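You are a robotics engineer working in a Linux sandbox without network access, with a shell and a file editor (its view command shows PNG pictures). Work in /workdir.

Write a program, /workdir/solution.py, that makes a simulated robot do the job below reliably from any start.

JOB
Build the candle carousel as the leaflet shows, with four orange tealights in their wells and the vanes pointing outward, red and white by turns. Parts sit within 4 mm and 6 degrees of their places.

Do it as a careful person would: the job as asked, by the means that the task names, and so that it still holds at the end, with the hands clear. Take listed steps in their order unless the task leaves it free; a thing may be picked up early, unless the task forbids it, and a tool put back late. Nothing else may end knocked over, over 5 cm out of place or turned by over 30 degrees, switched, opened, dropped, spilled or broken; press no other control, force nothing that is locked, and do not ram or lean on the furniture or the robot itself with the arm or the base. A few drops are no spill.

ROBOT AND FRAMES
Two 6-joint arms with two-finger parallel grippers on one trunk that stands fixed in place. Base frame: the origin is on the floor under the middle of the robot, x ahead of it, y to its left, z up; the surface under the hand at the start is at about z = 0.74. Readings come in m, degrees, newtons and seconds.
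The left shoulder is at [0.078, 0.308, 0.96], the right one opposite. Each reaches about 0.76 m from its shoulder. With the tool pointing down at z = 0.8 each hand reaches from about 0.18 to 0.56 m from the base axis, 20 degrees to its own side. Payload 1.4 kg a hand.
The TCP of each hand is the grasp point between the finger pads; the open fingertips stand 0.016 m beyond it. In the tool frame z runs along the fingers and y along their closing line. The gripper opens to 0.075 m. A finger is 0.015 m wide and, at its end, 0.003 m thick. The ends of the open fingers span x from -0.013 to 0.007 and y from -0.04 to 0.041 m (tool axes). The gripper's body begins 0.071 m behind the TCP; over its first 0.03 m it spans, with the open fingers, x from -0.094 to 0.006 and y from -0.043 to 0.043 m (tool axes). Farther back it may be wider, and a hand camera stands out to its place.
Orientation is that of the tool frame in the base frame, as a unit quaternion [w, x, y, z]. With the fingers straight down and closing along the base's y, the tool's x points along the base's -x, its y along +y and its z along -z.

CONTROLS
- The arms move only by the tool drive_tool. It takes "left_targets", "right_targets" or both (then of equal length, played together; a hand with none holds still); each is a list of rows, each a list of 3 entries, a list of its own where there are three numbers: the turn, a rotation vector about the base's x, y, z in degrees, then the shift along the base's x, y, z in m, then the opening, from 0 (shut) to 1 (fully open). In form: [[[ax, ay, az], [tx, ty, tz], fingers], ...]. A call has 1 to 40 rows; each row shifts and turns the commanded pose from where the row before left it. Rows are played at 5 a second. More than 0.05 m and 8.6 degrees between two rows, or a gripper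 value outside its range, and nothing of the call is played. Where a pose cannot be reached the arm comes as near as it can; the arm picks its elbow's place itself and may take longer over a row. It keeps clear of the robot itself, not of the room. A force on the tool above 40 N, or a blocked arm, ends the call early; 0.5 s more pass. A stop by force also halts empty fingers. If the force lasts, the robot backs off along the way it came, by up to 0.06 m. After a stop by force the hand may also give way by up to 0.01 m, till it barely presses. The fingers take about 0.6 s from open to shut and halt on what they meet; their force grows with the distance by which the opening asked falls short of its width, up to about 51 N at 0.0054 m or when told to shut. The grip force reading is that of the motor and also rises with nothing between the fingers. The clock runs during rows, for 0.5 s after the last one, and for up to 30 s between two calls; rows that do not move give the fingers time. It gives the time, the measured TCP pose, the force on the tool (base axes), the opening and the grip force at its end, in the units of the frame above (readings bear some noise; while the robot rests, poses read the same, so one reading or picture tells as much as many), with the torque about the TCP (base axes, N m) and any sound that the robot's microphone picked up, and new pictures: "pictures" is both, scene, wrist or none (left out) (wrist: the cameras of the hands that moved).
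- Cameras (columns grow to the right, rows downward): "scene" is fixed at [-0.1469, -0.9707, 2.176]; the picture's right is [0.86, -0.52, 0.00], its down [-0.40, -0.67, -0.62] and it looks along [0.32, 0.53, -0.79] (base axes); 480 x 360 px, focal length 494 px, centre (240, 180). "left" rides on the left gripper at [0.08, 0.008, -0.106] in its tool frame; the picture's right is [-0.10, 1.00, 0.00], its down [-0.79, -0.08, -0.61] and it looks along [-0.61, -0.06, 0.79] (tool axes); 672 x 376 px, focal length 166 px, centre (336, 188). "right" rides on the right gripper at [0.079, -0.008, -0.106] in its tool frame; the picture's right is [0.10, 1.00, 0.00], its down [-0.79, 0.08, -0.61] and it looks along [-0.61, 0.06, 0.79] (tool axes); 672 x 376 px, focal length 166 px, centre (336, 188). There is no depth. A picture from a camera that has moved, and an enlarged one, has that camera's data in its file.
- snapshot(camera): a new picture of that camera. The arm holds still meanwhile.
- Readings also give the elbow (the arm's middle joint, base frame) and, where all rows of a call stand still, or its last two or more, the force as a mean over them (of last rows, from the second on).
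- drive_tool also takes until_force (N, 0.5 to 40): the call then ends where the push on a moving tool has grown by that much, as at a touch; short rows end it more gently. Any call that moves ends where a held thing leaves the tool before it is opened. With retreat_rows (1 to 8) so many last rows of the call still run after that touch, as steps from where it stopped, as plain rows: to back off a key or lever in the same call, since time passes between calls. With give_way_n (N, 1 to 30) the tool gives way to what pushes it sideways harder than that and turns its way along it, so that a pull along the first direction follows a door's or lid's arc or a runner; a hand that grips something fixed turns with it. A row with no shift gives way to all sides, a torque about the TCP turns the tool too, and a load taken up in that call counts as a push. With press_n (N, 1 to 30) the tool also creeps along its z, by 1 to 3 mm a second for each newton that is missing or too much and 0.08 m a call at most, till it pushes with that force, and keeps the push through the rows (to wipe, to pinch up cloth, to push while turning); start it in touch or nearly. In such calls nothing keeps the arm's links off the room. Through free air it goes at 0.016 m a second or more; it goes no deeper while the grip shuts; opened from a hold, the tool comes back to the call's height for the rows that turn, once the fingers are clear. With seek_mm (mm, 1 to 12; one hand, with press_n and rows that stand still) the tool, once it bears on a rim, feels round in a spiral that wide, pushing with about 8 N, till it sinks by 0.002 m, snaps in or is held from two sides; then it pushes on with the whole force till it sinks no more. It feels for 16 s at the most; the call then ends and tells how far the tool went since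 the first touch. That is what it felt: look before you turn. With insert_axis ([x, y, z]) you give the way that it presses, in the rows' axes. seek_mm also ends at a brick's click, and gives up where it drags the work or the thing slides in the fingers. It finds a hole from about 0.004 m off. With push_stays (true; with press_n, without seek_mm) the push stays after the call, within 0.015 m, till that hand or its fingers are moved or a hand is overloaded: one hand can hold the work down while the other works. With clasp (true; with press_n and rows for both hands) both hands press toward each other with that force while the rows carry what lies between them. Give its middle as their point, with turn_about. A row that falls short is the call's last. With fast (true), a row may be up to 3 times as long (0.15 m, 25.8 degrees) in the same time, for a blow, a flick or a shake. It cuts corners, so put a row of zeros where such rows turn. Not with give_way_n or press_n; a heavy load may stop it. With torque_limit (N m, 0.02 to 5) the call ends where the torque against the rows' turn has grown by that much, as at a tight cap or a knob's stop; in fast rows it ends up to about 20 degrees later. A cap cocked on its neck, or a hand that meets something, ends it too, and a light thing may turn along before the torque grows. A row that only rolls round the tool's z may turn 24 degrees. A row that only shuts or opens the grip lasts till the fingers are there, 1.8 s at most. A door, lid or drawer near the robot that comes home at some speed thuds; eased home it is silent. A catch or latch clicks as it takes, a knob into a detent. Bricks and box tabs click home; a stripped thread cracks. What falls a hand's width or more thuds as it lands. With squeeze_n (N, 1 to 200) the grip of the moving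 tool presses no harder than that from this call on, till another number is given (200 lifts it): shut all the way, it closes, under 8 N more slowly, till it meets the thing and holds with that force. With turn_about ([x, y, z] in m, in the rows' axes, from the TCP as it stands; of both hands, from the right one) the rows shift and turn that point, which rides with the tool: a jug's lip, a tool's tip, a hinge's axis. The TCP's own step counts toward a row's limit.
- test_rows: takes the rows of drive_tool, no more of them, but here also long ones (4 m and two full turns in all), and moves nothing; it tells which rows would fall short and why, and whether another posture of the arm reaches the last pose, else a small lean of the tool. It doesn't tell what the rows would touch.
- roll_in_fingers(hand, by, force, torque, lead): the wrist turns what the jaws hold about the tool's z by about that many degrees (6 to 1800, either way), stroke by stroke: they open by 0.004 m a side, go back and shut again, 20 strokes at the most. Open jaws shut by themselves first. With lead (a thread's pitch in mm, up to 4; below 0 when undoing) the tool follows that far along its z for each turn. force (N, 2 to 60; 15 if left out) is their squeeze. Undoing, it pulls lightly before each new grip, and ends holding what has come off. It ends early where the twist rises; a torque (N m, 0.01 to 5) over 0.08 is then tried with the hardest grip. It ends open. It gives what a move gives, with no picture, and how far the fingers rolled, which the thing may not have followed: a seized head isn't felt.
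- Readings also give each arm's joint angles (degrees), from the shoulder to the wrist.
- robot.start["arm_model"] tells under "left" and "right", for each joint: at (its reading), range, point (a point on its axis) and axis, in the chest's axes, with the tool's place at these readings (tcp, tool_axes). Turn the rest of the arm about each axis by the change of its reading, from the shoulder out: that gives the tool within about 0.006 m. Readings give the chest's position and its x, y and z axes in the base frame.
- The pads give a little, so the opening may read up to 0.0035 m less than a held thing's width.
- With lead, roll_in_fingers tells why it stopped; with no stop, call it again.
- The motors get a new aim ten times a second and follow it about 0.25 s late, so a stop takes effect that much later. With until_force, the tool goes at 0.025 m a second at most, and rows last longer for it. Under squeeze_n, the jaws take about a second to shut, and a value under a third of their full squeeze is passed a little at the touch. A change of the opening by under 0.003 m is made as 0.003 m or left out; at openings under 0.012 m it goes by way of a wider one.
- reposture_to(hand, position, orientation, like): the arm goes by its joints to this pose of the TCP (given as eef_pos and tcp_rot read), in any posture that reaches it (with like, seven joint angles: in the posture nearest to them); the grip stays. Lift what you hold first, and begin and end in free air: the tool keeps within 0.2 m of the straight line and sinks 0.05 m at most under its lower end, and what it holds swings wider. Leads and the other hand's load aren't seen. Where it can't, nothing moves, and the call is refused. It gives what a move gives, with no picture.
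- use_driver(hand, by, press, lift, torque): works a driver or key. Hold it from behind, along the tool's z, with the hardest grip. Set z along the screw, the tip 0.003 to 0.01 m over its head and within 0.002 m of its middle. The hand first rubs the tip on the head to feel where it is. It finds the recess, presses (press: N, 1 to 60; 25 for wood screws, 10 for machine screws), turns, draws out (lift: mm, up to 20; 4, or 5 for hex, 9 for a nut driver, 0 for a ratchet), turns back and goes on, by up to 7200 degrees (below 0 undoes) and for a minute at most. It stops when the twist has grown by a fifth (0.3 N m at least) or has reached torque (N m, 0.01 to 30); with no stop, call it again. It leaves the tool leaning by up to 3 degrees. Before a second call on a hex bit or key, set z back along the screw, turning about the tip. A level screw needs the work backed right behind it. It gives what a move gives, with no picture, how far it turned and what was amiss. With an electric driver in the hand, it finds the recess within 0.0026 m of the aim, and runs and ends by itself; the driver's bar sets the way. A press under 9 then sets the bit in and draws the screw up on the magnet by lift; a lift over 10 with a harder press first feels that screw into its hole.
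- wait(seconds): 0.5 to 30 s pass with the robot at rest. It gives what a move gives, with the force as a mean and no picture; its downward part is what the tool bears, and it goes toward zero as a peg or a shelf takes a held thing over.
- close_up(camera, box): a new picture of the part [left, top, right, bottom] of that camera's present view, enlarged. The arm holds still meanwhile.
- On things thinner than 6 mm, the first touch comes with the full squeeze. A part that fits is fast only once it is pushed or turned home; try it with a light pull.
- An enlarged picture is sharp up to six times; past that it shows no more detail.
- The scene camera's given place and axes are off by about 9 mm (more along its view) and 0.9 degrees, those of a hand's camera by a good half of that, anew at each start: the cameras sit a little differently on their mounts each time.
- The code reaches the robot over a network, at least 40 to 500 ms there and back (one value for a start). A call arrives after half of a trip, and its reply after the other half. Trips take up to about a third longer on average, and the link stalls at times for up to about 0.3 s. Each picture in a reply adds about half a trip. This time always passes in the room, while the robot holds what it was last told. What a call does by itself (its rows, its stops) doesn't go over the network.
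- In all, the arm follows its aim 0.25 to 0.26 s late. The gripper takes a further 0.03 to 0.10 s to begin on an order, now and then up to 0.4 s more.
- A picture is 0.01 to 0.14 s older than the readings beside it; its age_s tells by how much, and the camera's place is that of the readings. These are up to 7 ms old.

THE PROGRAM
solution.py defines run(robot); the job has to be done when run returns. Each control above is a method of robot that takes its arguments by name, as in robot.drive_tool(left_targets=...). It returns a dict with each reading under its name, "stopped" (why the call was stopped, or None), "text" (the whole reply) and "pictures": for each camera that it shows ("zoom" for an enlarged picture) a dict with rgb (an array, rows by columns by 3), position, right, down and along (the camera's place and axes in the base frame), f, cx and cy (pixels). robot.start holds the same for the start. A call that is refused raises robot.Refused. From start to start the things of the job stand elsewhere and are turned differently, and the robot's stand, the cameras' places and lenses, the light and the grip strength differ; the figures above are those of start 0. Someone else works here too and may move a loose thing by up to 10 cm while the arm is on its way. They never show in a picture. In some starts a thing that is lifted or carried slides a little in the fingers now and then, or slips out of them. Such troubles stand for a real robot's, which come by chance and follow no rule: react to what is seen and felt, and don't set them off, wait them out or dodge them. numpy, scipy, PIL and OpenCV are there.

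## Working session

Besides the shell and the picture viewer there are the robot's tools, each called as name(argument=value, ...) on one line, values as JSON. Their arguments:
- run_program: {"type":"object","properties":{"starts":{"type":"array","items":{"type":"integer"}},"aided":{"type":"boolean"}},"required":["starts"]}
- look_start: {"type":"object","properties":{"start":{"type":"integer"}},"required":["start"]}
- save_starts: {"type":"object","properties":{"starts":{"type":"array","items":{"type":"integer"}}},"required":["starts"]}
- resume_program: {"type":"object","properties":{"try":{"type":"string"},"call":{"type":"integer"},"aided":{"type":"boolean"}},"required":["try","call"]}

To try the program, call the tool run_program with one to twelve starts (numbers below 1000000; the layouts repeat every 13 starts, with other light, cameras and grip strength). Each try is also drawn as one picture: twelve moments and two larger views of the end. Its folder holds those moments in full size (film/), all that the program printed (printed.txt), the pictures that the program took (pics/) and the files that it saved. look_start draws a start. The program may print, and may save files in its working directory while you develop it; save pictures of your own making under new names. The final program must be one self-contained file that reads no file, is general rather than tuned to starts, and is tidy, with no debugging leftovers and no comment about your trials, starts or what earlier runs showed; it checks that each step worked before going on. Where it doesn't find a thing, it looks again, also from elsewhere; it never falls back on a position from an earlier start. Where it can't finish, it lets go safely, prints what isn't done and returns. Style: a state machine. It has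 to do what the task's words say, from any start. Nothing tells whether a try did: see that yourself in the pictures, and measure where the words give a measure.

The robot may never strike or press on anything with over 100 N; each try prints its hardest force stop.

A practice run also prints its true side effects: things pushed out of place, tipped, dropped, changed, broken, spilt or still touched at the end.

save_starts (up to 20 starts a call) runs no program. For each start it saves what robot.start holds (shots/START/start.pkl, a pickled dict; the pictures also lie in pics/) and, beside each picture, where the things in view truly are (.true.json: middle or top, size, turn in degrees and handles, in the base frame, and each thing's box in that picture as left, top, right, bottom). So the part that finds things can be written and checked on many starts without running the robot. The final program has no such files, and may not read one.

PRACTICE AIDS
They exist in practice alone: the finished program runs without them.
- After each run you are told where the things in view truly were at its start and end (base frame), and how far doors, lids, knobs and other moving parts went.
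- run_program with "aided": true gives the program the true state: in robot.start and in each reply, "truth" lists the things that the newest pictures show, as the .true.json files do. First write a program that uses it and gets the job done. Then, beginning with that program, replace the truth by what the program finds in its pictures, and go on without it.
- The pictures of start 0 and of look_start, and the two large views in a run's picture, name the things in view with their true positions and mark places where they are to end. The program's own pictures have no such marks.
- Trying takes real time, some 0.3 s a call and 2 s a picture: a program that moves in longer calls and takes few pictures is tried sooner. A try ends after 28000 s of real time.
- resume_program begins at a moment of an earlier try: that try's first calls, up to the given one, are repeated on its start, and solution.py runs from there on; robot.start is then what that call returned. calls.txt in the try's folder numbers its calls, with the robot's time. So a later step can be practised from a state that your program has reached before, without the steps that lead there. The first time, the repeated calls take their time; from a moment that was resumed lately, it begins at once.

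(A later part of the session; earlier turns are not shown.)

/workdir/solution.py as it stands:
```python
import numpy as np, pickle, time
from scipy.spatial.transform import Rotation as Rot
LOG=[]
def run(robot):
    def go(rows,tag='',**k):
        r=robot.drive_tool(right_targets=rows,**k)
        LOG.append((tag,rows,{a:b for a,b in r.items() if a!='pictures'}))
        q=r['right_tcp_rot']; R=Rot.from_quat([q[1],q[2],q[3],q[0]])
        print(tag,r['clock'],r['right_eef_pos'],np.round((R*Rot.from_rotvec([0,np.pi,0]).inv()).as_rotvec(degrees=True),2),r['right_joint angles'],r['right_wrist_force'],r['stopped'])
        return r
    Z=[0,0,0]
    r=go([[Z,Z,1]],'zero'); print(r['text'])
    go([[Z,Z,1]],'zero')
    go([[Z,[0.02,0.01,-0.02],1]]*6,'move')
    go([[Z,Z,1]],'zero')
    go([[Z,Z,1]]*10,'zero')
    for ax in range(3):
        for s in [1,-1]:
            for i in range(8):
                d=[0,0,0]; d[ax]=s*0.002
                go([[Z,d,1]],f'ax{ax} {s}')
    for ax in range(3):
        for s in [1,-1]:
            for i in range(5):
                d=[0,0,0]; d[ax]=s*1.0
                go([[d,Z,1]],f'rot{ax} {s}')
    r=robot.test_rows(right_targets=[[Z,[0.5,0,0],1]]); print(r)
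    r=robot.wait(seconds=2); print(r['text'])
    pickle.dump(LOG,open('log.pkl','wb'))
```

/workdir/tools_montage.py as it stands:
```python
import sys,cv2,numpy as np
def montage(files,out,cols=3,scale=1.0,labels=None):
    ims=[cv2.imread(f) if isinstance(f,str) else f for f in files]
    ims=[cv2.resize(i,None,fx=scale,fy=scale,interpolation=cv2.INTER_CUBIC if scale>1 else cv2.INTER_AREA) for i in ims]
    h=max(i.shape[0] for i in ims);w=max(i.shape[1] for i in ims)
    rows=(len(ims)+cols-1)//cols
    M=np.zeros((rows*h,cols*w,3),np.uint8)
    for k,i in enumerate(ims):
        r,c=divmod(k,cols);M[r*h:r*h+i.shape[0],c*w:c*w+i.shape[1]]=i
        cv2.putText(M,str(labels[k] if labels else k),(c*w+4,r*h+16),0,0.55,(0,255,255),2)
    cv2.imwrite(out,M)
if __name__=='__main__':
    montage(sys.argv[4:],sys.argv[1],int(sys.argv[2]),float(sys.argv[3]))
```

```bash
cd /workdir; python3 - <<'E'
import json,pickle
for s in [0,13,26,1,14,4,17,8,21,3,1004,6,55555]:
    T={}
    for c in ['scene','left','right']:
        for t in json.load(open(f'/workdir/shots/{s}/pics/000_{c}.true.json'))['things']:
            T[(t['name'],tuple(t['centre']))]=t
    st=pickle.load(open(f'/workdir/shots/{s}/start.pkl','rb'))
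    print(s,s%13,[(t['centre'],t['tilt']) for k,t in T.items() if k[0] in('carousel base','wooden tree','red vane')],st['pictures']['scene']['position'],st['right_eef_pos'])
E
python3 tools_montage.py tmp/m.png 3 1 $(for i in 1 2 3 5 8 10 11 13 21; do echo shots/$i/pics/000_right.png; done)
```

```text
0 0 [([0.471, -0.081, 0.753], 0), ([0.393, 0.147, 0.787], 0), ([0.364, -0.262, 0.756], 6), ([0.464, -0.38, 0.765], 2), ([0.556, -0.3, 0.752], 31)] [-0.1469 -0.9707  2.176 ] [0.3133, -0.2436, 1.0139]
13 0 [([0.471, -0.081, 0.753], 0), ([0.393, 0.147, 0.787], 0), ([0.364, -0.262, 0.756], 6), ([0.464, -0.38, 0.765], 2), ([0.556, -0.3, 0.752], 31)] [ 0.063  -1.0566  1.5521] [0.2875, -0.1682, 0.9866]
26 0 [([0.471, -0.081, 0.753], 0), ([0.393, 0.147, 0.787], 0), ([0.364, -0.262, 0.756], 6), ([0.464, -0.38, 0.765], 2), ([0.556, -0.3, 0.752], 31)] [ 0.237  -0.0359  1.8521] [0.2333, -0.5001, 0.9957]
1 1 [([0.466, -0.062, 0.753], 0), ([0.344, 0.145, 0.787], 0), ([0.312, -0.291, 0.751], 38), ([0.46, -0.394, 0.765], 2), ([0.542, -0.293, 0.756], 36)] [-0.5302 -1.7224  1.9764] [0.2328, -0.5026, 0.9871]
14 1 [([0.466, -0.062, 0.753], 0), ([0.344, 0.145, 0.787], 0), ([0.312, -0.291, 0.751], 38), ([0.46, -0.394, 0.765], 2), ([0.542, -0.293, 0.756], 36)] [ 0.2188 -0.2478  1.8284] [0.3478, -0.1918, 0.9644]
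4 4 [([0.475, 0.121, 0.753], 0), ([0.335, 0.206, 0.758], 106), ([0.365, 0.002, 0.753], 90), ([0.464, -0.199, 0.765], 2), ([0.612, -0.084, 0.749], 48)] [ 0.1049 -0.0032  1.8128] [0.295, -0.3999, 0.9596]
17 4 [([0.475, 0.121, 0.753], 0), ([0.335, 0.206, 0.758], 106), ([0.365, 0.002, 0.753], 90), ([0.464, -0.199, 0.765], 2), ([0.612, -0.084, 0.749], 48)] [ 0.1849 -0.4928  1.644 ] [0.2957, -0.3982, 0.9599]
8 8 [([0.454, 0.103, 0.753], 0), ([0.641, 0.27, 0.773], 61), ([0.341, -0.098, 0.752], 31), ([0.462, -0.234, 0.765], 2), ([0.625, -0.119, 0.749], 149)] [-0.131  -0.6675  2.2531] [0.2678, -0.0662, 0.9638]
21 8 [([0.454, 0.103, 0.753], 0), ([0.641, 0.27, 0.773], 61), ([0.341, -0.098, 0.752], 31), ([0.462, -0.234, 0.765], 2), ([0.626, -0.119, 0.749], 149)] [0.1154 0.7003 1.4756] [0.2643, -0.0749, 1.0061]
3 3 [([0.541, 0.082, 0.753], 0), ([0.51, 0.297, 0.787], 0), ([0.378, -0.052, 0.756], 4), ([0.509, -0.194, 0.765], 2), ([0.587, -0.081, 0.765], 2)] [0.2561 0.7171 1.5932] [0.2938, -0.404, 0.9842]
1004 3 [([0.541, 0.082, 0.753], 0), ([0.51, 0.298, 0.787], 0), ([0.378, -0.052, 0.756], 4), ([0.509, -0.193, 0.765], 2), ([0.587, -0.08, 0.765], 2)] [ 0.2055 -0.5567  1.5864] [0.2943, -0.4012, 0.9624]
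6 6 [([0.369, 0.014, 0.753], 0), ([0.468, 0.224, 0.787], 0), ([0.322, -0.123, 0.753], 10), ([0.414, -0.299, 0.765], 2), ([0.539, -0.176, 0.757], 3)] [ 0.0817 -0.6527  1.4219] [0.3149, -0.1181, 0.9642]
55555 6 [([0.369, 0.014, 0.753], 0), ([0.468, 0.224, 0.787], 0), ([0.322, -0.123, 0.753], 10), ([0.414, -0.299, 0.765], 2), ([0.539, -0.176, 0.757], 3)] [-0.2007 -0.899   1.5313] [0.3149, -0.1179, 0.9643]
```

View /workdir/tmp/m.png

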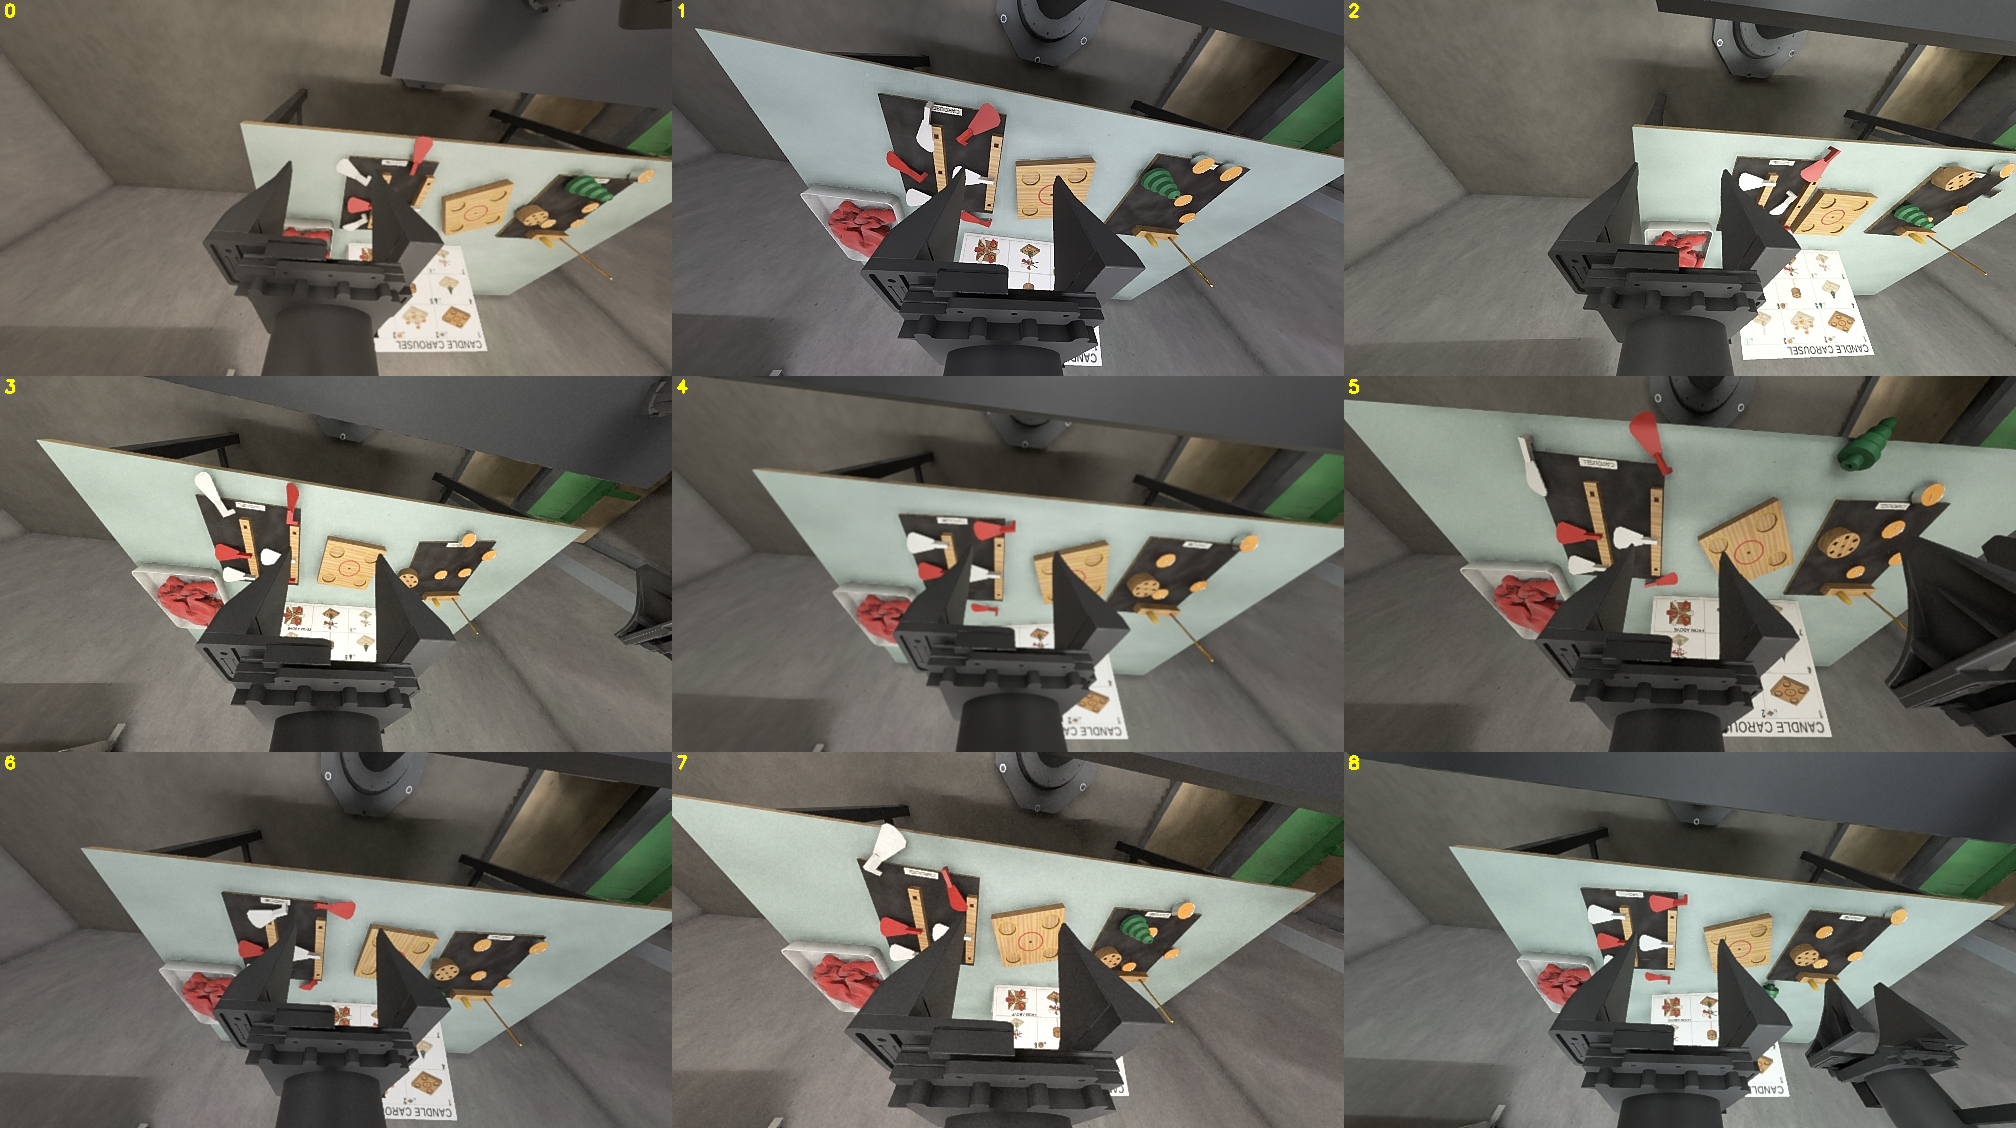

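```bash
cd /workdir; python3 - <<'E'
import pickle,numpy as np
from scipy.spatial.transform import Rotation as Rot
np.set_printoptions(precision=4,suppress=True,linewidth=180)
for s in list(range(13))+[13,14,17,21,26]:
    st=pickle.load(open(f'/workdir/shots/{s}/start.pkl','rb'))
    for h in ['left','right']:
        p=st['pictures'][h]; q=st[h+'_tcp_rot'];R=Rot.from_quat([*q[1:],q[0]]).as_matrix()
        print(s,h,R.T@(p['position']-st[h+'_eef_pos']),R.T@p['along'],p['f'],p['rgb'].shape,st[h+'_gripper_width'],end=' | ')
    print()
E
python3 - <<'E'
import cv2,sys
sys.path.insert(0,'/workdir')
from tools_montage import montage
ims=[cv2.imread(f'/workdir/shots/{i}/pics/000_right.png')[120:330,170:510] for i in [1,13,8,2]]
montage(ims,'/workdir/tmp/m.png',2,2.5)
E
```

```text
0 left [ 0.0802  0.0083 -0.106 ] [-0.61   -0.0594  0.7902] 166.5 (376, 672, 3) 0.075 | 0 right [ 0.0799 -0.0083 -0.1061] [-0.6094  0.0595  0.7907] 166.5 (376, 672, 3) 0.075 | 
1 left [ 0.08    0.0085 -0.1062] [-0.6089 -0.0593  0.791 ] 166.5 (376, 672, 3) 0.075 | 1 right [ 0.0822 -0.0083 -0.1044] [-0.6082  0.0612  0.7915] 166.5 (376, 672, 3) 0.075 | 
2 left [ 0.0793  0.0087 -0.106 ] [-0.6069 -0.06    0.7924] 166.5 (376, 672, 3) 0.075 | 2 right [ 0.0801 -0.0078 -0.1061] [-0.6079  0.0594  0.7918] 166.5 (376, 672, 3) 0.075 | 
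3 left [ 0.0798  0.0077 -0.1063] [-0.6073 -0.0608  0.7921] 166.5 (376, 672, 3) 0.0749 | 3 right [ 0.0795 -0.0084 -0.106 ] [-0.6095  0.059   0.7906] 166.5 (376, 672, 3) 0.0749 | 
4 left [ 0.0787  0.0079 -0.106 ] [-0.6091 -0.0592  0.791 ] 166.5 (376, 672, 3) 0.0749 | 4 right [ 0.0799 -0.0075 -0.1064] [-0.6084  0.0609  0.7914] 166.5 (376, 672, 3) 0.0749 | 
5 left [ 0.0802  0.0078 -0.1058] [-0.6103 -0.0597  0.7899] 166.5 (376, 672, 3) 0.075 | 5 right [ 0.0794 -0.0082 -0.1064] [-0.6097  0.0588  0.7905] 166.5 (376, 672, 3) 0.075 | 
6 left [ 0.08    0.0069 -0.1062] [-0.6081 -0.0597  0.7916] 166.5 (376, 672, 3) 0.0751 | 6 right [ 0.079  -0.0081 -0.1062] [-0.6078  0.0601  0.7918] 166.5 (376, 672, 3) 0.0751 | 
7 left [ 0.079   0.0083 -0.1059] [-0.6107 -0.0589  0.7898] 166.5 (376, 672, 3) 0.0749 | 7 right [ 0.0799 -0.0077 -0.1062] [-0.6087  0.0612  0.791 ] 166.5 (376, 672, 3) 0.0749 | 
8 left [ 0.0792  0.0084 -0.1058] [-0.6098 -0.0591  0.7904] 166.5 (376, 672, 3) 0.075 | 8 right [ 0.0804 -0.0076 -0.1065] [-0.6099  0.0606  0.7902] 166.5 (376, 672, 3) 0.075 | 
9 left [ 0.0789  0.0075 -0.1064] [-0.6098 -0.0606  0.7902] 166.5 (376, 672, 3) 0.0751 | 9 right [ 0.0792 -0.0073 -0.1061] [-0.6098  0.059   0.7904] 166.5 (376, 672, 3) 0.0751 | 
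10 left [ 0.0801  0.0085 -0.1062] [-0.6102 -0.0614  0.79  ] 166.5 (376, 672, 3) 0.075 | 10 right [ 0.0798 -0.0084 -0.1063] [-0.6085  0.0575  0.7914] 166.5 (376, 672, 3) 0.075 | 
11 left [ 0.0794  0.0084 -0.106 ] [-0.6093 -0.0593  0.7907] 166.5 (376, 672, 3) 0.0749 | 11 right [ 0.0801 -0.0079 -0.1061] [-0.6078  0.0597  0.7919] 166.5 (376, 672, 3) 0.0749 | 
12 left [ 0.0797  0.0082 -0.1062] [-0.6091 -0.0591  0.7909] 166.5 (376, 672, 3) 0.0749 | 12 right [ 0.0799 -0.0079 -0.1062] [-0.6093  0.0583  0.7908] 166.5 (376, 672, 3) 0.0749 | 
13 left [ 0.0789  0.0079 -0.1062] [-0.6111 -0.06    0.7892] 166.5 (376, 672, 3) 0.0752 | 13 right [ 0.0799 -0.0074 -0.1061] [-0.611   0.0591  0.7895] 166.5 (376, 672, 3) 0.0752 | 
14 left [ 0.0796  0.0068 -0.1062] [-0.6096 -0.0597  0.7903] 166.5 (376, 672, 3) 0.075 | 14 right [ 0.0787 -0.0076 -0.1062] [-0.6093  0.0605  0.7906] 166.5 (376, 672, 3) 0.075 | 
17 left [ 0.0811  0.0073 -0.1049] [-0.6093 -0.0591  0.7907] 166.5 (376, 672, 3) 0.075 | 17 right [ 0.0787 -0.0078 -0.1063] [-0.6074  0.0617  0.792 ] 166.5 (376, 672, 3) 0.075 | 
21 left [ 0.0798  0.0072 -0.1062] [-0.6091 -0.0599  0.7908] 166.5 (376, 672, 3) 0.0751 | 21 right [ 0.0788 -0.0079 -0.1061] [-0.6092  0.0597  0.7908] 166.5 (376, 672, 3) 0.0751 | 
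26 left [ 0.0793  0.0068 -0.106 ] [-0.6107 -0.0601  0.7896] 166.5 (376, 672, 3) 0.075 | 26 right [ 0.0802 -0.0075 -0.105 ] [-0.6107  0.0585  0.7896] 166.5 (376, 672, 3) 0.075 | 
```

View /workdir/tmp/m.png

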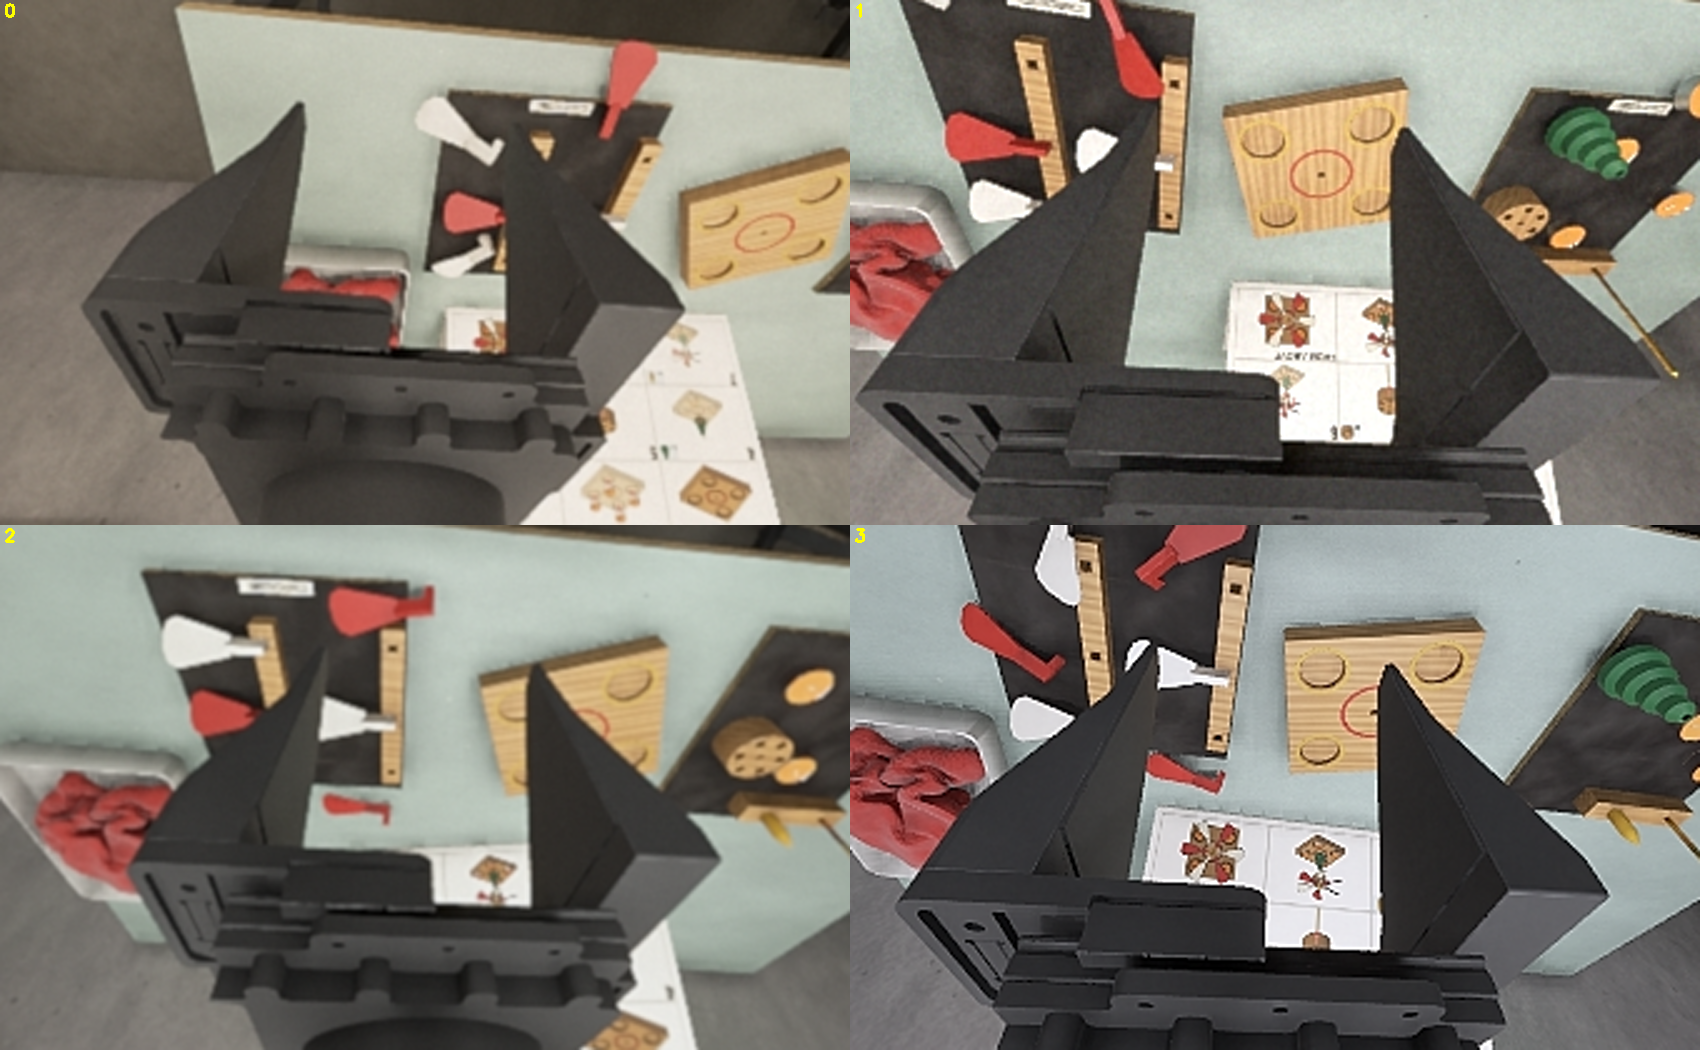

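```bash
mkdir -p /workdir/src; cd /workdir; cat > src/a_geom.py <<'E'
"""Builds the candle carousel with two arms, guided by the hand cameras."""
import itertools
import math

import cv2
import numpy as np
from scipy import ndimage
from scipy.optimize import least_squares
from scipy.spatial.transform import Rotation

# ---------------------------------------------------------------- geometry

EX, EY, EZ = np.eye(3)
RAD = math.pi / 180


def unit(v):
    v = np.asarray(v, float)
    return v / (np.linalg.norm(v, axis=-1, keepdims=True) + 1e-12)


def cross(a, b):
    return np.array([a[1] * b[2] - a[2] * b[1], a[2] * b[0] - a[0] * b[2], a[0] * b[1] - a[1] * b[0]])


def skew(v):
    return np.array([[0, -v[2], v[1]], [v[2], 0, -v[0]], [-v[1], v[0], 0]], float)


def rot(v):
    """Rotation matrix of a rotation vector (radians)."""
    return cv2.Rodrigues(np.asarray(v, float).reshape(3, 1))[0]


def rotvec(R):
    w = np.array([R[2, 1] - R[1, 2], R[0, 2] - R[2, 0], R[1, 0] - R[0, 1]]) / 2
    s, c = math.sqrt(w @ w), (R[0, 0] + R[1, 1] + R[2, 2] - 1) / 2
    if c < -0.9:
        return Rotation.from_matrix(R).as_rotvec()
    return w if s < 1e-9 else w * (math.atan2(s, c) / s)


def pose(R=None, p=(0, 0, 0)):
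    T = np.eye(4)
    if R is not None:
        T[:3, :3] = R
    T[:3, 3] = p
    return T


def inv(T):
    return pose(T[:3, :3].T, -T[:3, :3].T @ T[:3, 3])


def apply(T, P):
    return np.asarray(P) @ T[:3, :3].T + T[:3, 3]


def shifted(T, d):
    return pose(T[:3, :3], T[:3, 3] + d)


def nudged(T, x):
    """T shifted by x[:3] and turned about its own origin by x[3:], both in the outer frame."""
    return pose(rot(x[3:6]) @ T[:3, :3], T[:3, 3] + x[:3])


def gap(A, B):
    """The step that nudges A onto B."""
    return np.r_[B[:3, 3] - A[:3, 3], rotvec(B[:3, :3] @ A[:3, :3].T)]


def turn_about(point, v):
    R = rot(v)
    return pose(R, point - R @ point)


def angle(a, b):
    return math.atan2(np.linalg.norm(cross(a, b)), np.dot(a, b))


def swing(a, b):
    """Smallest rotation vector that takes direction a to direction b."""
    return unit(cross(a, b)) * angle(a, b)


def frame(z, x):
    """Rotation with the given z axis and an x axis as near to x as it can be."""
    z = unit(z)
    y = cross(z, x)
    y = unit(y if np.linalg.norm(y) > 1e-6 else cross(z, [0.3, 0.8, 0.5]))
    return np.column_stack([cross(y, z), y, z])


def heading(a):
    return np.array([math.cos(a), math.sin(a), 0.0])


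def wrap(a, period=2 * math.pi):
    return (a + period / 2) % period - period / 2


def from_reading(p, q):
    return pose(Rotation.from_quat([q[1], q[2], q[3], q[0]]).as_matrix(), p)


class Chain:
    """Kinematics of one arm, from the robot's own description of it."""

    JOINTS = [0, 1, 3, 4, 5, 6]

    def __init__(self, model, chest):
        M, self.points, self.axes = np.eye(4), [], []
        for j in self.JOINTS:
            p, a = np.array(model['point'][j]), unit(model['axis'][j])
            self.points.append(apply(chest @ M, p))
            self.axes.append(unit((chest @ M)[:3, :3] @ a))
            M = M @ turn_about(p, -model['at'][j] * RAD * a)
        axes = np.array(model['tool_axes']).T
        self.tool = chest @ M @ pose(frame(axes[:, 2], axes[:, 0]), model['tcp'])
        self.low, self.high = np.array(model['range'])[self.JOINTS].T * RAD
        self.skews = [(skew(a), skew(a) @ skew(a)) for a in self.axes]

    def links(self, q):
        """The tool's pose, and each joint's point and axis."""
        R, t, P, A = np.eye(3), np.zeros(3), np.empty((6, 3)), np.empty((6, 3))
        for j, (K, K2) in enumerate(self.skews):
            P[j], A[j] = R @ self.points[j] + t, R @ self.axes[j]
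            R = R + R @ (math.sin(q[j]) * K + (1 - math.cos(q[j])) * K2)
            t = P[j] - R @ self.points[j]
        return pose(R, t) @ self.tool, P, A

    def forward(self, q):
        return self.links(q)[0]

    def jacobian(self, q):
        T, P, A = self.links(q)
        return T, np.vstack([np.cross(A, T[:3, 3] - P).T, A.T])

    def inverse(self, T, q, steps=30):
        """Joint angles near q that give the pose T, or None."""
        q = np.array(q, float)
        for _ in range(steps):
            now, J = self.jacobian(q)
            e = gap(now, T)
            if np.abs(e).max() < 2e-6:
                return q
            step = np.linalg.solve(J.T @ J + 1e-6 * np.eye(6), J.T @ e)
            q += step / max(1, np.abs(step).max() / 0.5)
        return None

    def margin(self, q):
        return min((q - self.low).min(), (self.high - q).min())
E
cat > tmp/ctl.py <<'E'
import sys,pickle
exec(open('/workdir/src/a_geom.py').read())
np.set_printoptions(precision=2,suppress=True,linewidth=200)
st=pickle.load(open('/workdir/shots/0/start.pkl','rb'))
ch=Chain(st['arm_model']['right'],pose(np.array(st['chest axes']).T,st['chest position']))
L=pickle.load(open('/workdir/runs/004_start0/log.pkl','rb'))
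Tc=from_reading(st['right_eef_pos'],st['right_tcp_rot'])
for tag,rows,r in L:
    for a,t,g in rows: Tc=nudged(Tc,np.r_[t,np.array(a)*RAD])
    q=np.array(r['right_joint angles'])[ch.JOINTS]*RAD
    T=from_reading(r['right_eef_pos'],r['right_tcp_rot'])
    q2=ch.inverse(T,q); qc=ch.inverse(Tc,q)
    J=ch.jacobian(q2)[1]
    tau=J.T@np.r_[r['right_wrist_force'],r['right_wrist_torque']]
    print(tag.ljust(8),(qc-q2)/RAD,'tau',tau,'q',q2/RAD)
E
python3 tmp/ctl.py | head -60
```

```text
zero     [ 0.02 -0.01 -0.01  0.02  0.    0.02] tau [-0.11  0.01 -0.08 -0.07  0.07 -0.  ] q [10.82  6.67 89.73 83.14 90.08 10.47]
zero     [ 0.02 -0.01 -0.01  0.02  0.    0.02] tau [ 0.06  0.14 -0.02 -0.14 -0.06  0.03] q [10.82  6.67 89.73 83.14 90.08 10.47]
move     [ 0.64  1.2  -2.   -0.47  0.1   0.98] tau [-0.32  1.77  3.56  2.49  0.29 -0.25] q [15.03 36.53 75.83 68.47 90.02 14.34]
zero     [ 0.62  1.26 -1.91 -0.38  0.16  0.74] tau [-0.25  1.16  3.11  2.43  0.19 -0.27] q [15.05 36.46 75.73 68.38 89.96 14.59]
zero     [ 0.57  1.29 -1.89 -0.32  0.13  0.8 ] tau [-0.5   1.18  2.89  2.2   0.25 -0.27] q [15.1  36.43 75.71 68.32 89.99 14.53]
ax0 1    [ 0.5   1.59 -1.73 -0.05  0.17  0.73] tau [ 0.05  1.29  3.46  2.71  0.08 -0.2 ] q [15.1  36.62 74.76 68.36 89.95 14.52]
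ax0 1    [ 0.45  1.56 -1.5   0.11  0.2   0.68] tau [-0.14  1.42  3.41  2.56  0.12 -0.19] q [15.08 37.13 73.73 68.52 89.92 14.51]
ax0 1    [ 0.31  1.53 -1.51  0.38  0.14  0.54] tau [ 0.07  1.6   3.55  2.59  0.08 -0.19] q [15.14 37.65 72.92 68.58 89.98 14.57]
ax0 1    [ 0.29  1.66 -1.63  0.73  0.16  0.52] tau [-0.22  1.64  3.85  2.87  0.21 -0.25] q [15.1  38.02 72.22 68.56 89.96 14.52]
ax0 1    [ 0.22  1.49 -1.54  0.91  0.13  0.45] tau [-0.15  1.71  3.79  2.76  0.15 -0.21] q [15.1  38.68 71.29 68.71 89.99 14.52]
ax0 1    [ 0.09  1.61 -1.46  0.93  0.07  0.31] tau [-0.26  1.7   3.98  3.    0.18 -0.22] q [15.16 39.07 70.36 69.03 90.05 14.59]
ax0 1    [ 0.12  1.62 -1.82  1.21  0.21  0.35] tau [ 0.24  1.73  3.88  2.91 -0.02 -0.15] q [15.06 39.57 69.86 69.11 89.9  14.49]
ax0 1    [ 0.09  1.68 -1.61  1.15  0.15  0.2 ] tau [-0.17  2.19  4.13  2.86  0.17 -0.23] q [15.03 40.02 68.78 69.52 89.96 14.57]
ax0 -1   [ 0.11  1.12 -0.65  0.76  0.15  0.34] tau [ 0.06  0.55  1.46  1.17  0.02 -0.09] q [15.07 40.07 68.69 69.56 89.96 14.5 ]
ax0 -1   [0.17 0.63 0.17 0.43 0.15 0.4 ] tau [-0.11 -0.49 -0.46 -0.19  0.01 -0.01] q [15.08 40.05 68.73 69.54 89.96 14.5 ]
ax0 -1   [0.2  0.15 0.8  0.16 0.18 0.43] tau [-0.49 -1.54 -2.14 -1.26  0.14 -0.04] q [15.11 40.02 68.95 69.46 89.94 14.54]
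ax0 -1   [ 0.21 -0.3   0.61 -0.17  0.08  0.44] tau [-0.39 -1.22 -2.25 -1.54  0.15 -0.07] q [15.18 39.97 69.97 69.46 90.03 14.61]
ax0 -1   [ 0.3  -0.77  0.84 -0.52  0.12  0.53] tau [-0.41 -1.22 -2.45 -1.69  0.16  0.02] q [15.16 39.95 70.57 69.47 90.   14.58]
ax0 -1   [ 0.38 -1.18  0.87 -0.72  0.16  0.61] tau [-0.64 -1.47 -2.98 -2.07  0.24 -0.02] q [15.15 39.87 71.35 69.35 89.96 14.57]
ax0 -1   [ 0.41 -1.65  1.2  -1.04  0.17  0.64] tau [-0.52 -0.68 -2.9  -2.55  0.21  0.  ] q [15.18 39.86 71.83 69.36 89.95 14.61]
ax0 -1   [ 0.43 -1.99  1.09 -1.1   0.06  0.66] tau [-0.1  -1.16 -3.35 -2.63 -0.01  0.07] q [15.24 39.72 72.73 69.1  90.06 14.67]
ax1 1    [ 0.47 -1.99  0.97 -0.98  0.07  0.7 ] tau [-0.53 -0.88 -2.92 -2.37  0.21 -0.01] q [15.45 39.85 72.63 69.07 90.05 14.88]
ax1 1    [ 0.48 -1.82  0.72 -0.9   0.08  0.7 ] tau [-0.57 -0.96 -3.   -2.42  0.21 -0.  ] q [15.7  39.82 72.65 69.08 90.04 15.13]
ax1 1    [ 0.49 -1.65  0.44 -0.79  0.09  0.72] tau [-0.3   0.25 -0.99 -1.18  0.15 -0.04] q [15.94 39.79 72.7  69.06 90.04 15.37]
ax1 1    [ 0.49 -1.51  0.26 -0.74  0.1   0.72] tau [-0.28 -0.04 -1.11 -1.08  0.17 -0.09] q [16.2  39.8  72.64 69.11 90.03 15.62]
ax1 1    [ 0.52 -1.36  0.   -0.64  0.11  0.75] tau [-0.61  0.45  0.09 -0.18  0.26 -0.11] q [16.42 39.79 72.66 69.1  90.02 15.84]
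ax1 1    [ 0.53 -1.17 -0.27 -0.45  0.08  0.75] tau [-0.52  0.53  0.01 -0.31  0.28 -0.1 ] q [16.66 39.75 72.68 69.01 90.05 16.09]
ax1 1    [ 0.52 -0.98 -0.58 -0.32  0.09  0.75] tau [-0.17  0.31  0.17 -0.03  0.1  -0.11] q [16.92 39.71 72.75 68.98 90.04 16.34]
ax1 1    [ 0.55 -0.82 -0.82 -0.24  0.1   0.78] tau [-0.24  0.67  0.37 -0.05  0.13 -0.09] q [17.14 39.7  72.73 69.   90.04 16.56]
ax1 -1   [ 0.27 -1.   -0.51 -0.38  0.1   0.38] tau [-0.26  0.69  0.31 -0.13  0.12 -0.07] q [17.17 39.72 72.68 69.04 90.04 16.72]
ax1 -1   [ 0.06 -1.15 -0.24 -0.5   0.1   0.17] tau [-0.26  0.5  -0.34 -0.69  0.15 -0.05] q [17.13 39.72 72.66 69.06 90.04 16.67]
ax1 -1   [-0.01 -1.17 -0.13 -0.44  0.17  0.11] tau [-0.2   0.08 -1.13 -1.19  0.05  0.06] q [16.95 39.6  72.79 68.9  89.96 16.49]
ax1 -1   [-0.2  -1.42  0.28 -0.64  0.05 -0.2 ] tau [-0.19 -0.49 -1.81 -1.54  0.02  0.09] q [16.88 39.7  72.62 69.01 90.07 16.54]
ax1 -1   [-0.41 -1.54  0.48 -0.72  0.05 -0.41] tau [ 0.03 -0.75 -2.59 -2.14 -0.1   0.2 ] q [16.84 39.68 72.65 68.99 90.07 16.5 ]
ax1 -1   [-0.61 -1.63  0.6  -0.75  0.05 -0.72] tau [ 0.55 -0.96 -2.96 -2.36 -0.34  0.29] q [16.79 39.63 72.77 68.93 90.07 16.56]
ax1 -1   [-0.53 -1.79  0.86 -0.86  0.04 -0.76] tau [ 0.3  -1.23 -3.32 -2.57 -0.27  0.29] q [16.45 39.65 72.74 68.95 90.08 16.34]
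ax1 -1   [-0.54 -1.83  0.84 -0.79  0.03 -0.77] tau [ 0.26 -1.1  -3.16 -2.49 -0.22  0.25] q [16.21 39.55 72.99 68.79 90.09 16.1 ]
ax2 1    [-0.52 -1.87  0.48 -0.38  0.03 -0.63] tau [ 0.06 -0.53 -2.03 -1.72 -0.13  0.17] q [16.18 39.53 72.99 68.8  90.09 15.96]
ax2 1    [-0.51 -1.9   0.1   0.01  0.03 -0.62] tau [-0.   -0.59 -2.45 -2.16 -0.08  0.19] q [16.18 39.5  73.01 68.82 90.09 15.95]
ax2 1    [-0.49 -1.92 -0.3   0.44  0.03 -0.72] tau [ 0.38  0.08 -1.47 -1.6  -0.25  0.23] q [16.16 39.45 73.06 68.81 90.09 16.04]
ax2 1    [-0.48 -2.06 -0.5   0.67  0.06 -0.71] tau [ 0.39  0.72 -1.12 -1.73 -0.23  0.23] q [16.15 39.54 72.89 69.01 90.06 16.03]
ax2 1    [-0.4  -2.09 -0.85  0.98  0.2  -0.63] tau [ 0.22  1.08  0.13 -0.71 -0.07  0.15] q [16.07 39.52 72.87 69.12 89.92 15.95]
ax2 1    [-0.39 -2.16 -1.11  0.94  0.19 -0.62] tau [ 0.4   1.39  0.85 -0.14 -0.16  0.13] q [16.06 39.54 72.76 69.58 89.93 15.94]
ax2 1    [-0.37 -2.19 -1.22  0.97  0.22 -0.6 ] tau [ 0.35  1.71  1.14 -0.07 -0.12  0.09] q [16.04 39.53 72.48 69.98 89.9  15.93]
ax2 1    [-0.38 -2.04 -1.37  0.97  0.22 -0.6 ] tau [ 0.16  1.76  0.94 -0.34 -0.05  0.13] q [16.04 39.34 72.25 70.4  89.9  15.93]
ax2 -1   [-0.41 -1.99 -0.77  0.43  0.19 -0.64] tau [ 0.3   0.85 -0.07 -0.69 -0.15  0.15] q [16.08 39.33 72.03 70.52 89.93 15.96]
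ax2 -1   [-0.41 -1.9  -0.42  0.1   0.16 -0.64] tau [ 0.4   0.52 -0.36 -0.77 -0.17  0.17] q [16.08 39.28 72.07 70.42 89.96 15.96]
ax2 -1   [-0.37 -1.81 -0.09 -0.21  0.12 -0.6 ] tau [-0.27 -0.29 -1.83 -1.69  0.    0.14] q [16.04 39.24 72.11 70.31 90.   15.92]
ax2 -1   [-0.32 -1.75  0.26 -0.6   0.23 -0.55] tau [-0.06 -0.16 -1.96 -1.92 -0.03  0.14] q [15.99 39.23 72.13 70.27 89.89 15.87]
ax2 -1   [-0.36 -1.62  0.54 -0.91  0.09 -0.59] tau [ 0.17 -0.65 -2.57 -2.17 -0.16  0.25] q [16.03 39.16 72.22 70.17 90.03 15.91]
ax2 -1   [-0.35 -1.73  1.12 -1.15  0.14 -0.58] tau [ 0.36 -1.05 -3.01 -2.36 -0.24  0.21] q [16.02 39.32 71.99 69.98 89.98 15.9 ]
ax2 -1   [-0.39 -1.55  1.06 -1.04  0.08 -0.62] tau [-0.11 -1.31 -3.09 -2.26 -0.09  0.22] q [16.05 39.21 72.41 69.46 90.04 15.94]
ax2 -1   [-0.37 -1.43  1.14 -1.13  0.05 -0.71] tau [ 0.28 -1.48 -3.04 -2.1  -0.22  0.24] q [16.03 39.16 72.68 69.13 90.07 16.04]
rot0 1   [-0.64 -1.65  1.27 -1.24 -0.71 -0.63] tau [ 0.04 -1.33 -3.23 -2.41 -0.05  0.21] q [15.94 39.1  73.01 68.79 89.86 15.59]
rot0 1   [-0.43 -1.86  0.55 -0.86 -1.01 -0.74] tau [-0.07 -1.02 -3.25 -2.63 -0.01  0.27] q [15.35 39.04 74.18 67.97 89.19 15.34]
rot0 1   [-0.54 -2.02  0.78 -0.87 -1.36 -0.61] tau [ 0.31 -1.07 -3.71 -3.03 -0.17  0.29] q [15.09 38.96 74.4  67.56 88.56 14.85]
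rot0 1   [-0.37 -2.06  1.03 -1.12 -1.09 -0.75] tau [ 0.13 -1.41 -3.38 -2.44 -0.12  0.2 ] q [14.55 38.75 74.58 67.38 87.32 14.64]
rot0 1   [-0.61 -1.98  0.85 -0.9  -1.22 -0.74] tau [-0.01 -0.89 -3.34 -2.77 -0.04  0.26] q [14.4  38.45 75.19 66.75 86.47 14.28]
rot0 -1  [-0.26 -1.82  0.53 -0.53 -0.24 -0.42] tau [ 0.08 -0.   -1.57 -1.61 -0.07  0.15] q [14.44 38.51 75.08 66.8  86.47 14.31]
rot0 -1  [ 0.01 -1.58  0.11 -0.15  0.63 -0.05] tau [-0.44  0.3  -0.96 -1.2   0.12  0.05] q [14.53 38.52 75.06 66.83 86.58 14.29]Exception ignored on flushing sys.stdout:
BrokenPipeError: [Errno 32] Broken pipe
```

```bash
cd /workdir; mkdir -p exp; cat > exp/log.py <<'E'

import pickle as _pk, time as _tm
class Logged:
    """Development only: records every call."""
    def __init__(s, r):
        s.r = r; s.start = r.start; s.Refused = r.Refused; s.n = 0; s.tag = ''
        s.f = open('log.pkl', 'wb'); s.dump('start', {}, r.start)
    def dump(s, name, k, rep):
        rep = dict(rep)
        rep['pictures'] = {c: {**p, 'rgb': cv2.imencode('.jpg', p['rgb'][..., ::-1], [1, 97, cv2.IMWRITE_JPEG_SAMPLING_FACTOR, cv2.IMWRITE_JPEG_SAMPLING_FACTOR_444])[1]} for c, p in rep.get('pictures', {}).items()}
        _pk.dump((s.n, name, k, rep, s.tag), s.f); s.f.flush()
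    def note(s, name, **k):
        _pk.dump((s.n, 'note:' + name, k, {'pictures': {}}, s.tag), s.f); s.f.flush()
    def __getattr__(s, name):
        def call(**k):
            s.n += 1
            rep = getattr(s.r, name)(**k); s.dump(name, k, rep); return rep
        return call
E
cat > dev.py <<'E'
import pickle,glob,sys,cv2,numpy as np
np.set_printoptions(precision=4,suppress=True,linewidth=200)
def load(run):
    if isinstance(run,int): run=glob.glob(f'/workdir/runs/{run:03d}_*')[0]
    out=[]
    with open(run+'/log.pkl','rb') as f:
        while True:
            try: n,name,k,rep,tag=pickle.load(f)
            except Exception: break
            for p in rep['pictures'].values(): p['rgb']=cv2.imdecode(p['rgb'],1)[...,::-1].copy()
            out.append((n,name,k,rep,tag))
    return out
from tools_montage import montage
def show(ims,cols=3,scale=1.0,labels=None,out='/workdir/tmp/m.png'):
    montage([np.ascontiguousarray(i[...,::-1]) for i in ims],out,cols,scale,labels)
E
cat > exp/arm0.py <<'E'

# ---------------------------------------------------------------- arms
class Arm:
    def __init__(self, robot, side):
        self.robot, self.side = robot, side
        s = robot.start
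        self.chain = Chain(s['arm_model'][side], pose(np.array(s['chest axes']).T, s['chest position']))
        self.read(s)
        self.aim, self.qc, self.grip = self.T.copy(), self.q.copy(), 1.0
        self.edge = np.array([[0.5, 1.5, 1.0, 1.0, 1.0, 0.7], [-0.5, -1.8, -1.5, -1.0, -1.0, -0.7]]) * RAD
    def read(self, r):
        s = self.side
        self.reply = r
        self.T = from_reading(r[s + '_eef_pos'], r[s + '_tcp_rot'])
        q = np.array(r[s + '_joint angles'])[Chain.JOINTS] * RAD
        T, J = self.chain.jacobian(q)
        w = np.array([1e4] * 3 + [1e3] * 3)
        self.q = q + np.linalg.lstsq(np.vstack([J * w[:, None], np.eye(6) * 1.5e3]), np.r_[gap(T, self.T) * w, np.zeros(6)], rcond=None)[0]
        self.width = r[s + '_gripper_width']
    def play(self, qs, **k):
        rows = []
        for q in qs:
            T = self.chain.forward(q); d = gap(self.aim, T)
            rows.append([(d[3:] / RAD).tolist(), d[:3].tolist(), self.grip]); self.aim, self.qc = T, q
        for i in range(0, len(rows), 40):
            self.read(self.robot.drive_tool(**{self.side + '_targets': rows[i:i + 40]}, **k))
            if self.reply['stopped']: print('STOP', self.reply['text'])
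    def go(self, q, step=0.035):
        d = q - self.q
        lead = np.where(d > 0, self.edge[0], self.edge[1]) * np.clip(np.abs(d) / (1 * RAD), 0, 0.8)
        q0, q1 = self.qc, q + lead
        n = 1
        while True:
            qs = [q0 + (q1 - q0) * i / n for i in range(n + 1)]
            Ts = [self.chain.forward(x) for x in qs]
            g = np.array([gap(a, b) for a, b in zip(Ts, Ts[1:])])
            if np.linalg.norm(g[:, :3], axis=1).max() < step and np.linalg.norm(g[:, 3:], axis=1).max() < 7 * RAD: break
            n += 1
        self.play(qs[1:] + [qs[-1]])
    def solve(self, T):
        best = None
        p = T[:3, 3] - self.chain.points[0]
        a = math.atan2(p[1], p[0]) * self.chain.axes[0][2]
        for seed in (self.q, np.array([a, 0.6, 1.3, 1.0, 1.57, 0])):
            q = self.chain.inverse(T, seed)
            if q is not None:
                q = wrap(q)
                if self.chain.margin(q) > 3 * RAD and q[2] > 25 * RAD: return q
    def fingers(self, g, **k):
        self.grip = g; self.play([self.qc] * 2, **k)
    def mount(self):
        s = 1 if self.side == 'left' else -1
        return pose(frame([-0.609, -0.06 * s, 0.791], [-0.097 * s, 0.9953, 0]), [0.0797, 0.008 * s, -0.1061])
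    def zoom(self, point, z=6):
        C = self.T @ self.mount(); p = apply(inv(C), point); u, v = p[:2] / p[2] * 166.5 + [336, 188]
        return self.crop(u, v, z)
    def crop(self, u, v, z):
        w, h = 336 / z, 188 / z
        u, v = np.clip(u, w, 672 - w), np.clip(v, h, 376 - h)
        return self.robot.close_up(camera=self.side, box=[int(round(x)) for x in (u - w, v - h, u + w, v + h)])
    def view(self, point, yaw, lean=(0, 0), dist=0.19, off=25):
        """tool pose from which the camera sees point `off` degrees from the tool's z"""
        R = rot(np.r_[lean, 0] * RAD) @ frame(-EZ, -heading(yaw * RAD))
        d = np.array([-math.sin(off * RAD), 0, math.cos(off * RAD)]) * dist
        return pose(R, np.array(point) - R @ (self.mount()[:3, 3] + d))
E
cat > exp/e1.py <<'E'

def run(robot):
    robot = Logged(robot)
    L, R = Arm(robot, 'left'), Arm(robot, 'right')
    def visit(a, name, p, yaw, lean=(0, 0), dist=0.2, off=12, zooms=(3,)):
        T = a.view(p, yaw, lean, dist, off); q = a.solve(T)
        if q is None or T[2, 3] < 0.815: print('no', name, yaw, lean, T[:3, 3]); return
        robot.tag = name
        a.go(q)
        robot.snapshot(camera=a.side)
        for z in zooms: a.zoom(p, z)
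        print(name, yaw, lean, a.T[:3, 3], T[:3, 3])
    for a in (L, R):
        robot.tag = 'fingers'
        for g in (1, 0.5, 0.2, 0):
            a.fingers(g)
            a.crop(336, 215, 2.2); a.crop(336, 185, 6)
        a.fingers(1)
    for yaw, lean in [(0, (0, -20)), (60, (0, -25)), (-60, (0, -20)), (-90, (20, -20)), (90, (-20, -25)), (30, (25, -25)), (-30, (-25, -20))]:
        visit(R, 'rackvane', [0.464, -0.087, 0.765], yaw, lean, 0.21, 12, (4.5,))
    for yaw, lean in [(30, (0, -15)), (100, (0, -15)), (-30, (15, -15))]:
        visit(R, 'sidevane', [0.365, 0.002, 0.753], yaw, lean, 0.21, 12, (4.5,))
    for yaw, lean in [(0, (0, 0)), (80, (0, -15)), (-80, (0, -5))]:
        visit(R, 'loosevane', [0.38, -0.237, 0.752], yaw, lean, 0.2, 12, (4.5,))
    R.go(R.solve(pose(frame(-EZ, -EX), [0.3, -0.35, 0.96])))
    for yaw, lean in [(-30, (0, -10)), (-90, (0, -10)), (30, (0, -10))]:
        visit(L, 'tree', [0.335, 0.206, 0.758], yaw, lean, 0.21, 12, (4.5,))
    for yaw, lean in [(-20, (0, -20)), (-80, (0, -20)), (30, (0, -20))]:
        visit(L, 'base', [0.475, 0.121, 0.766], yaw, lean, 0.21, 12, (2, 6))
    for yaw, lean in [(0, (0, -30)), (-60, (0, -30))]:
        visit(L, 'hub', [0.606, 0.328, 0.77], yaw, lean, 0.21, 12, (6,))
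    for yaw, lean in [(0, (0, -10)), (-60, (0, -30))]:
        visit(L, 'tealight', [0.41, 0.401, 0.756], yaw, lean, 0.21, 12, (6,))
    visit(L, 'finial', [0.554, 0.413, 0.786], 0, (0, -35), 0.24, 25, (6, 2))
E
cat src/a_geom.py exp/log.py exp/arm0.py exp/e1.py > solution.py
```

```text
(no output)
```

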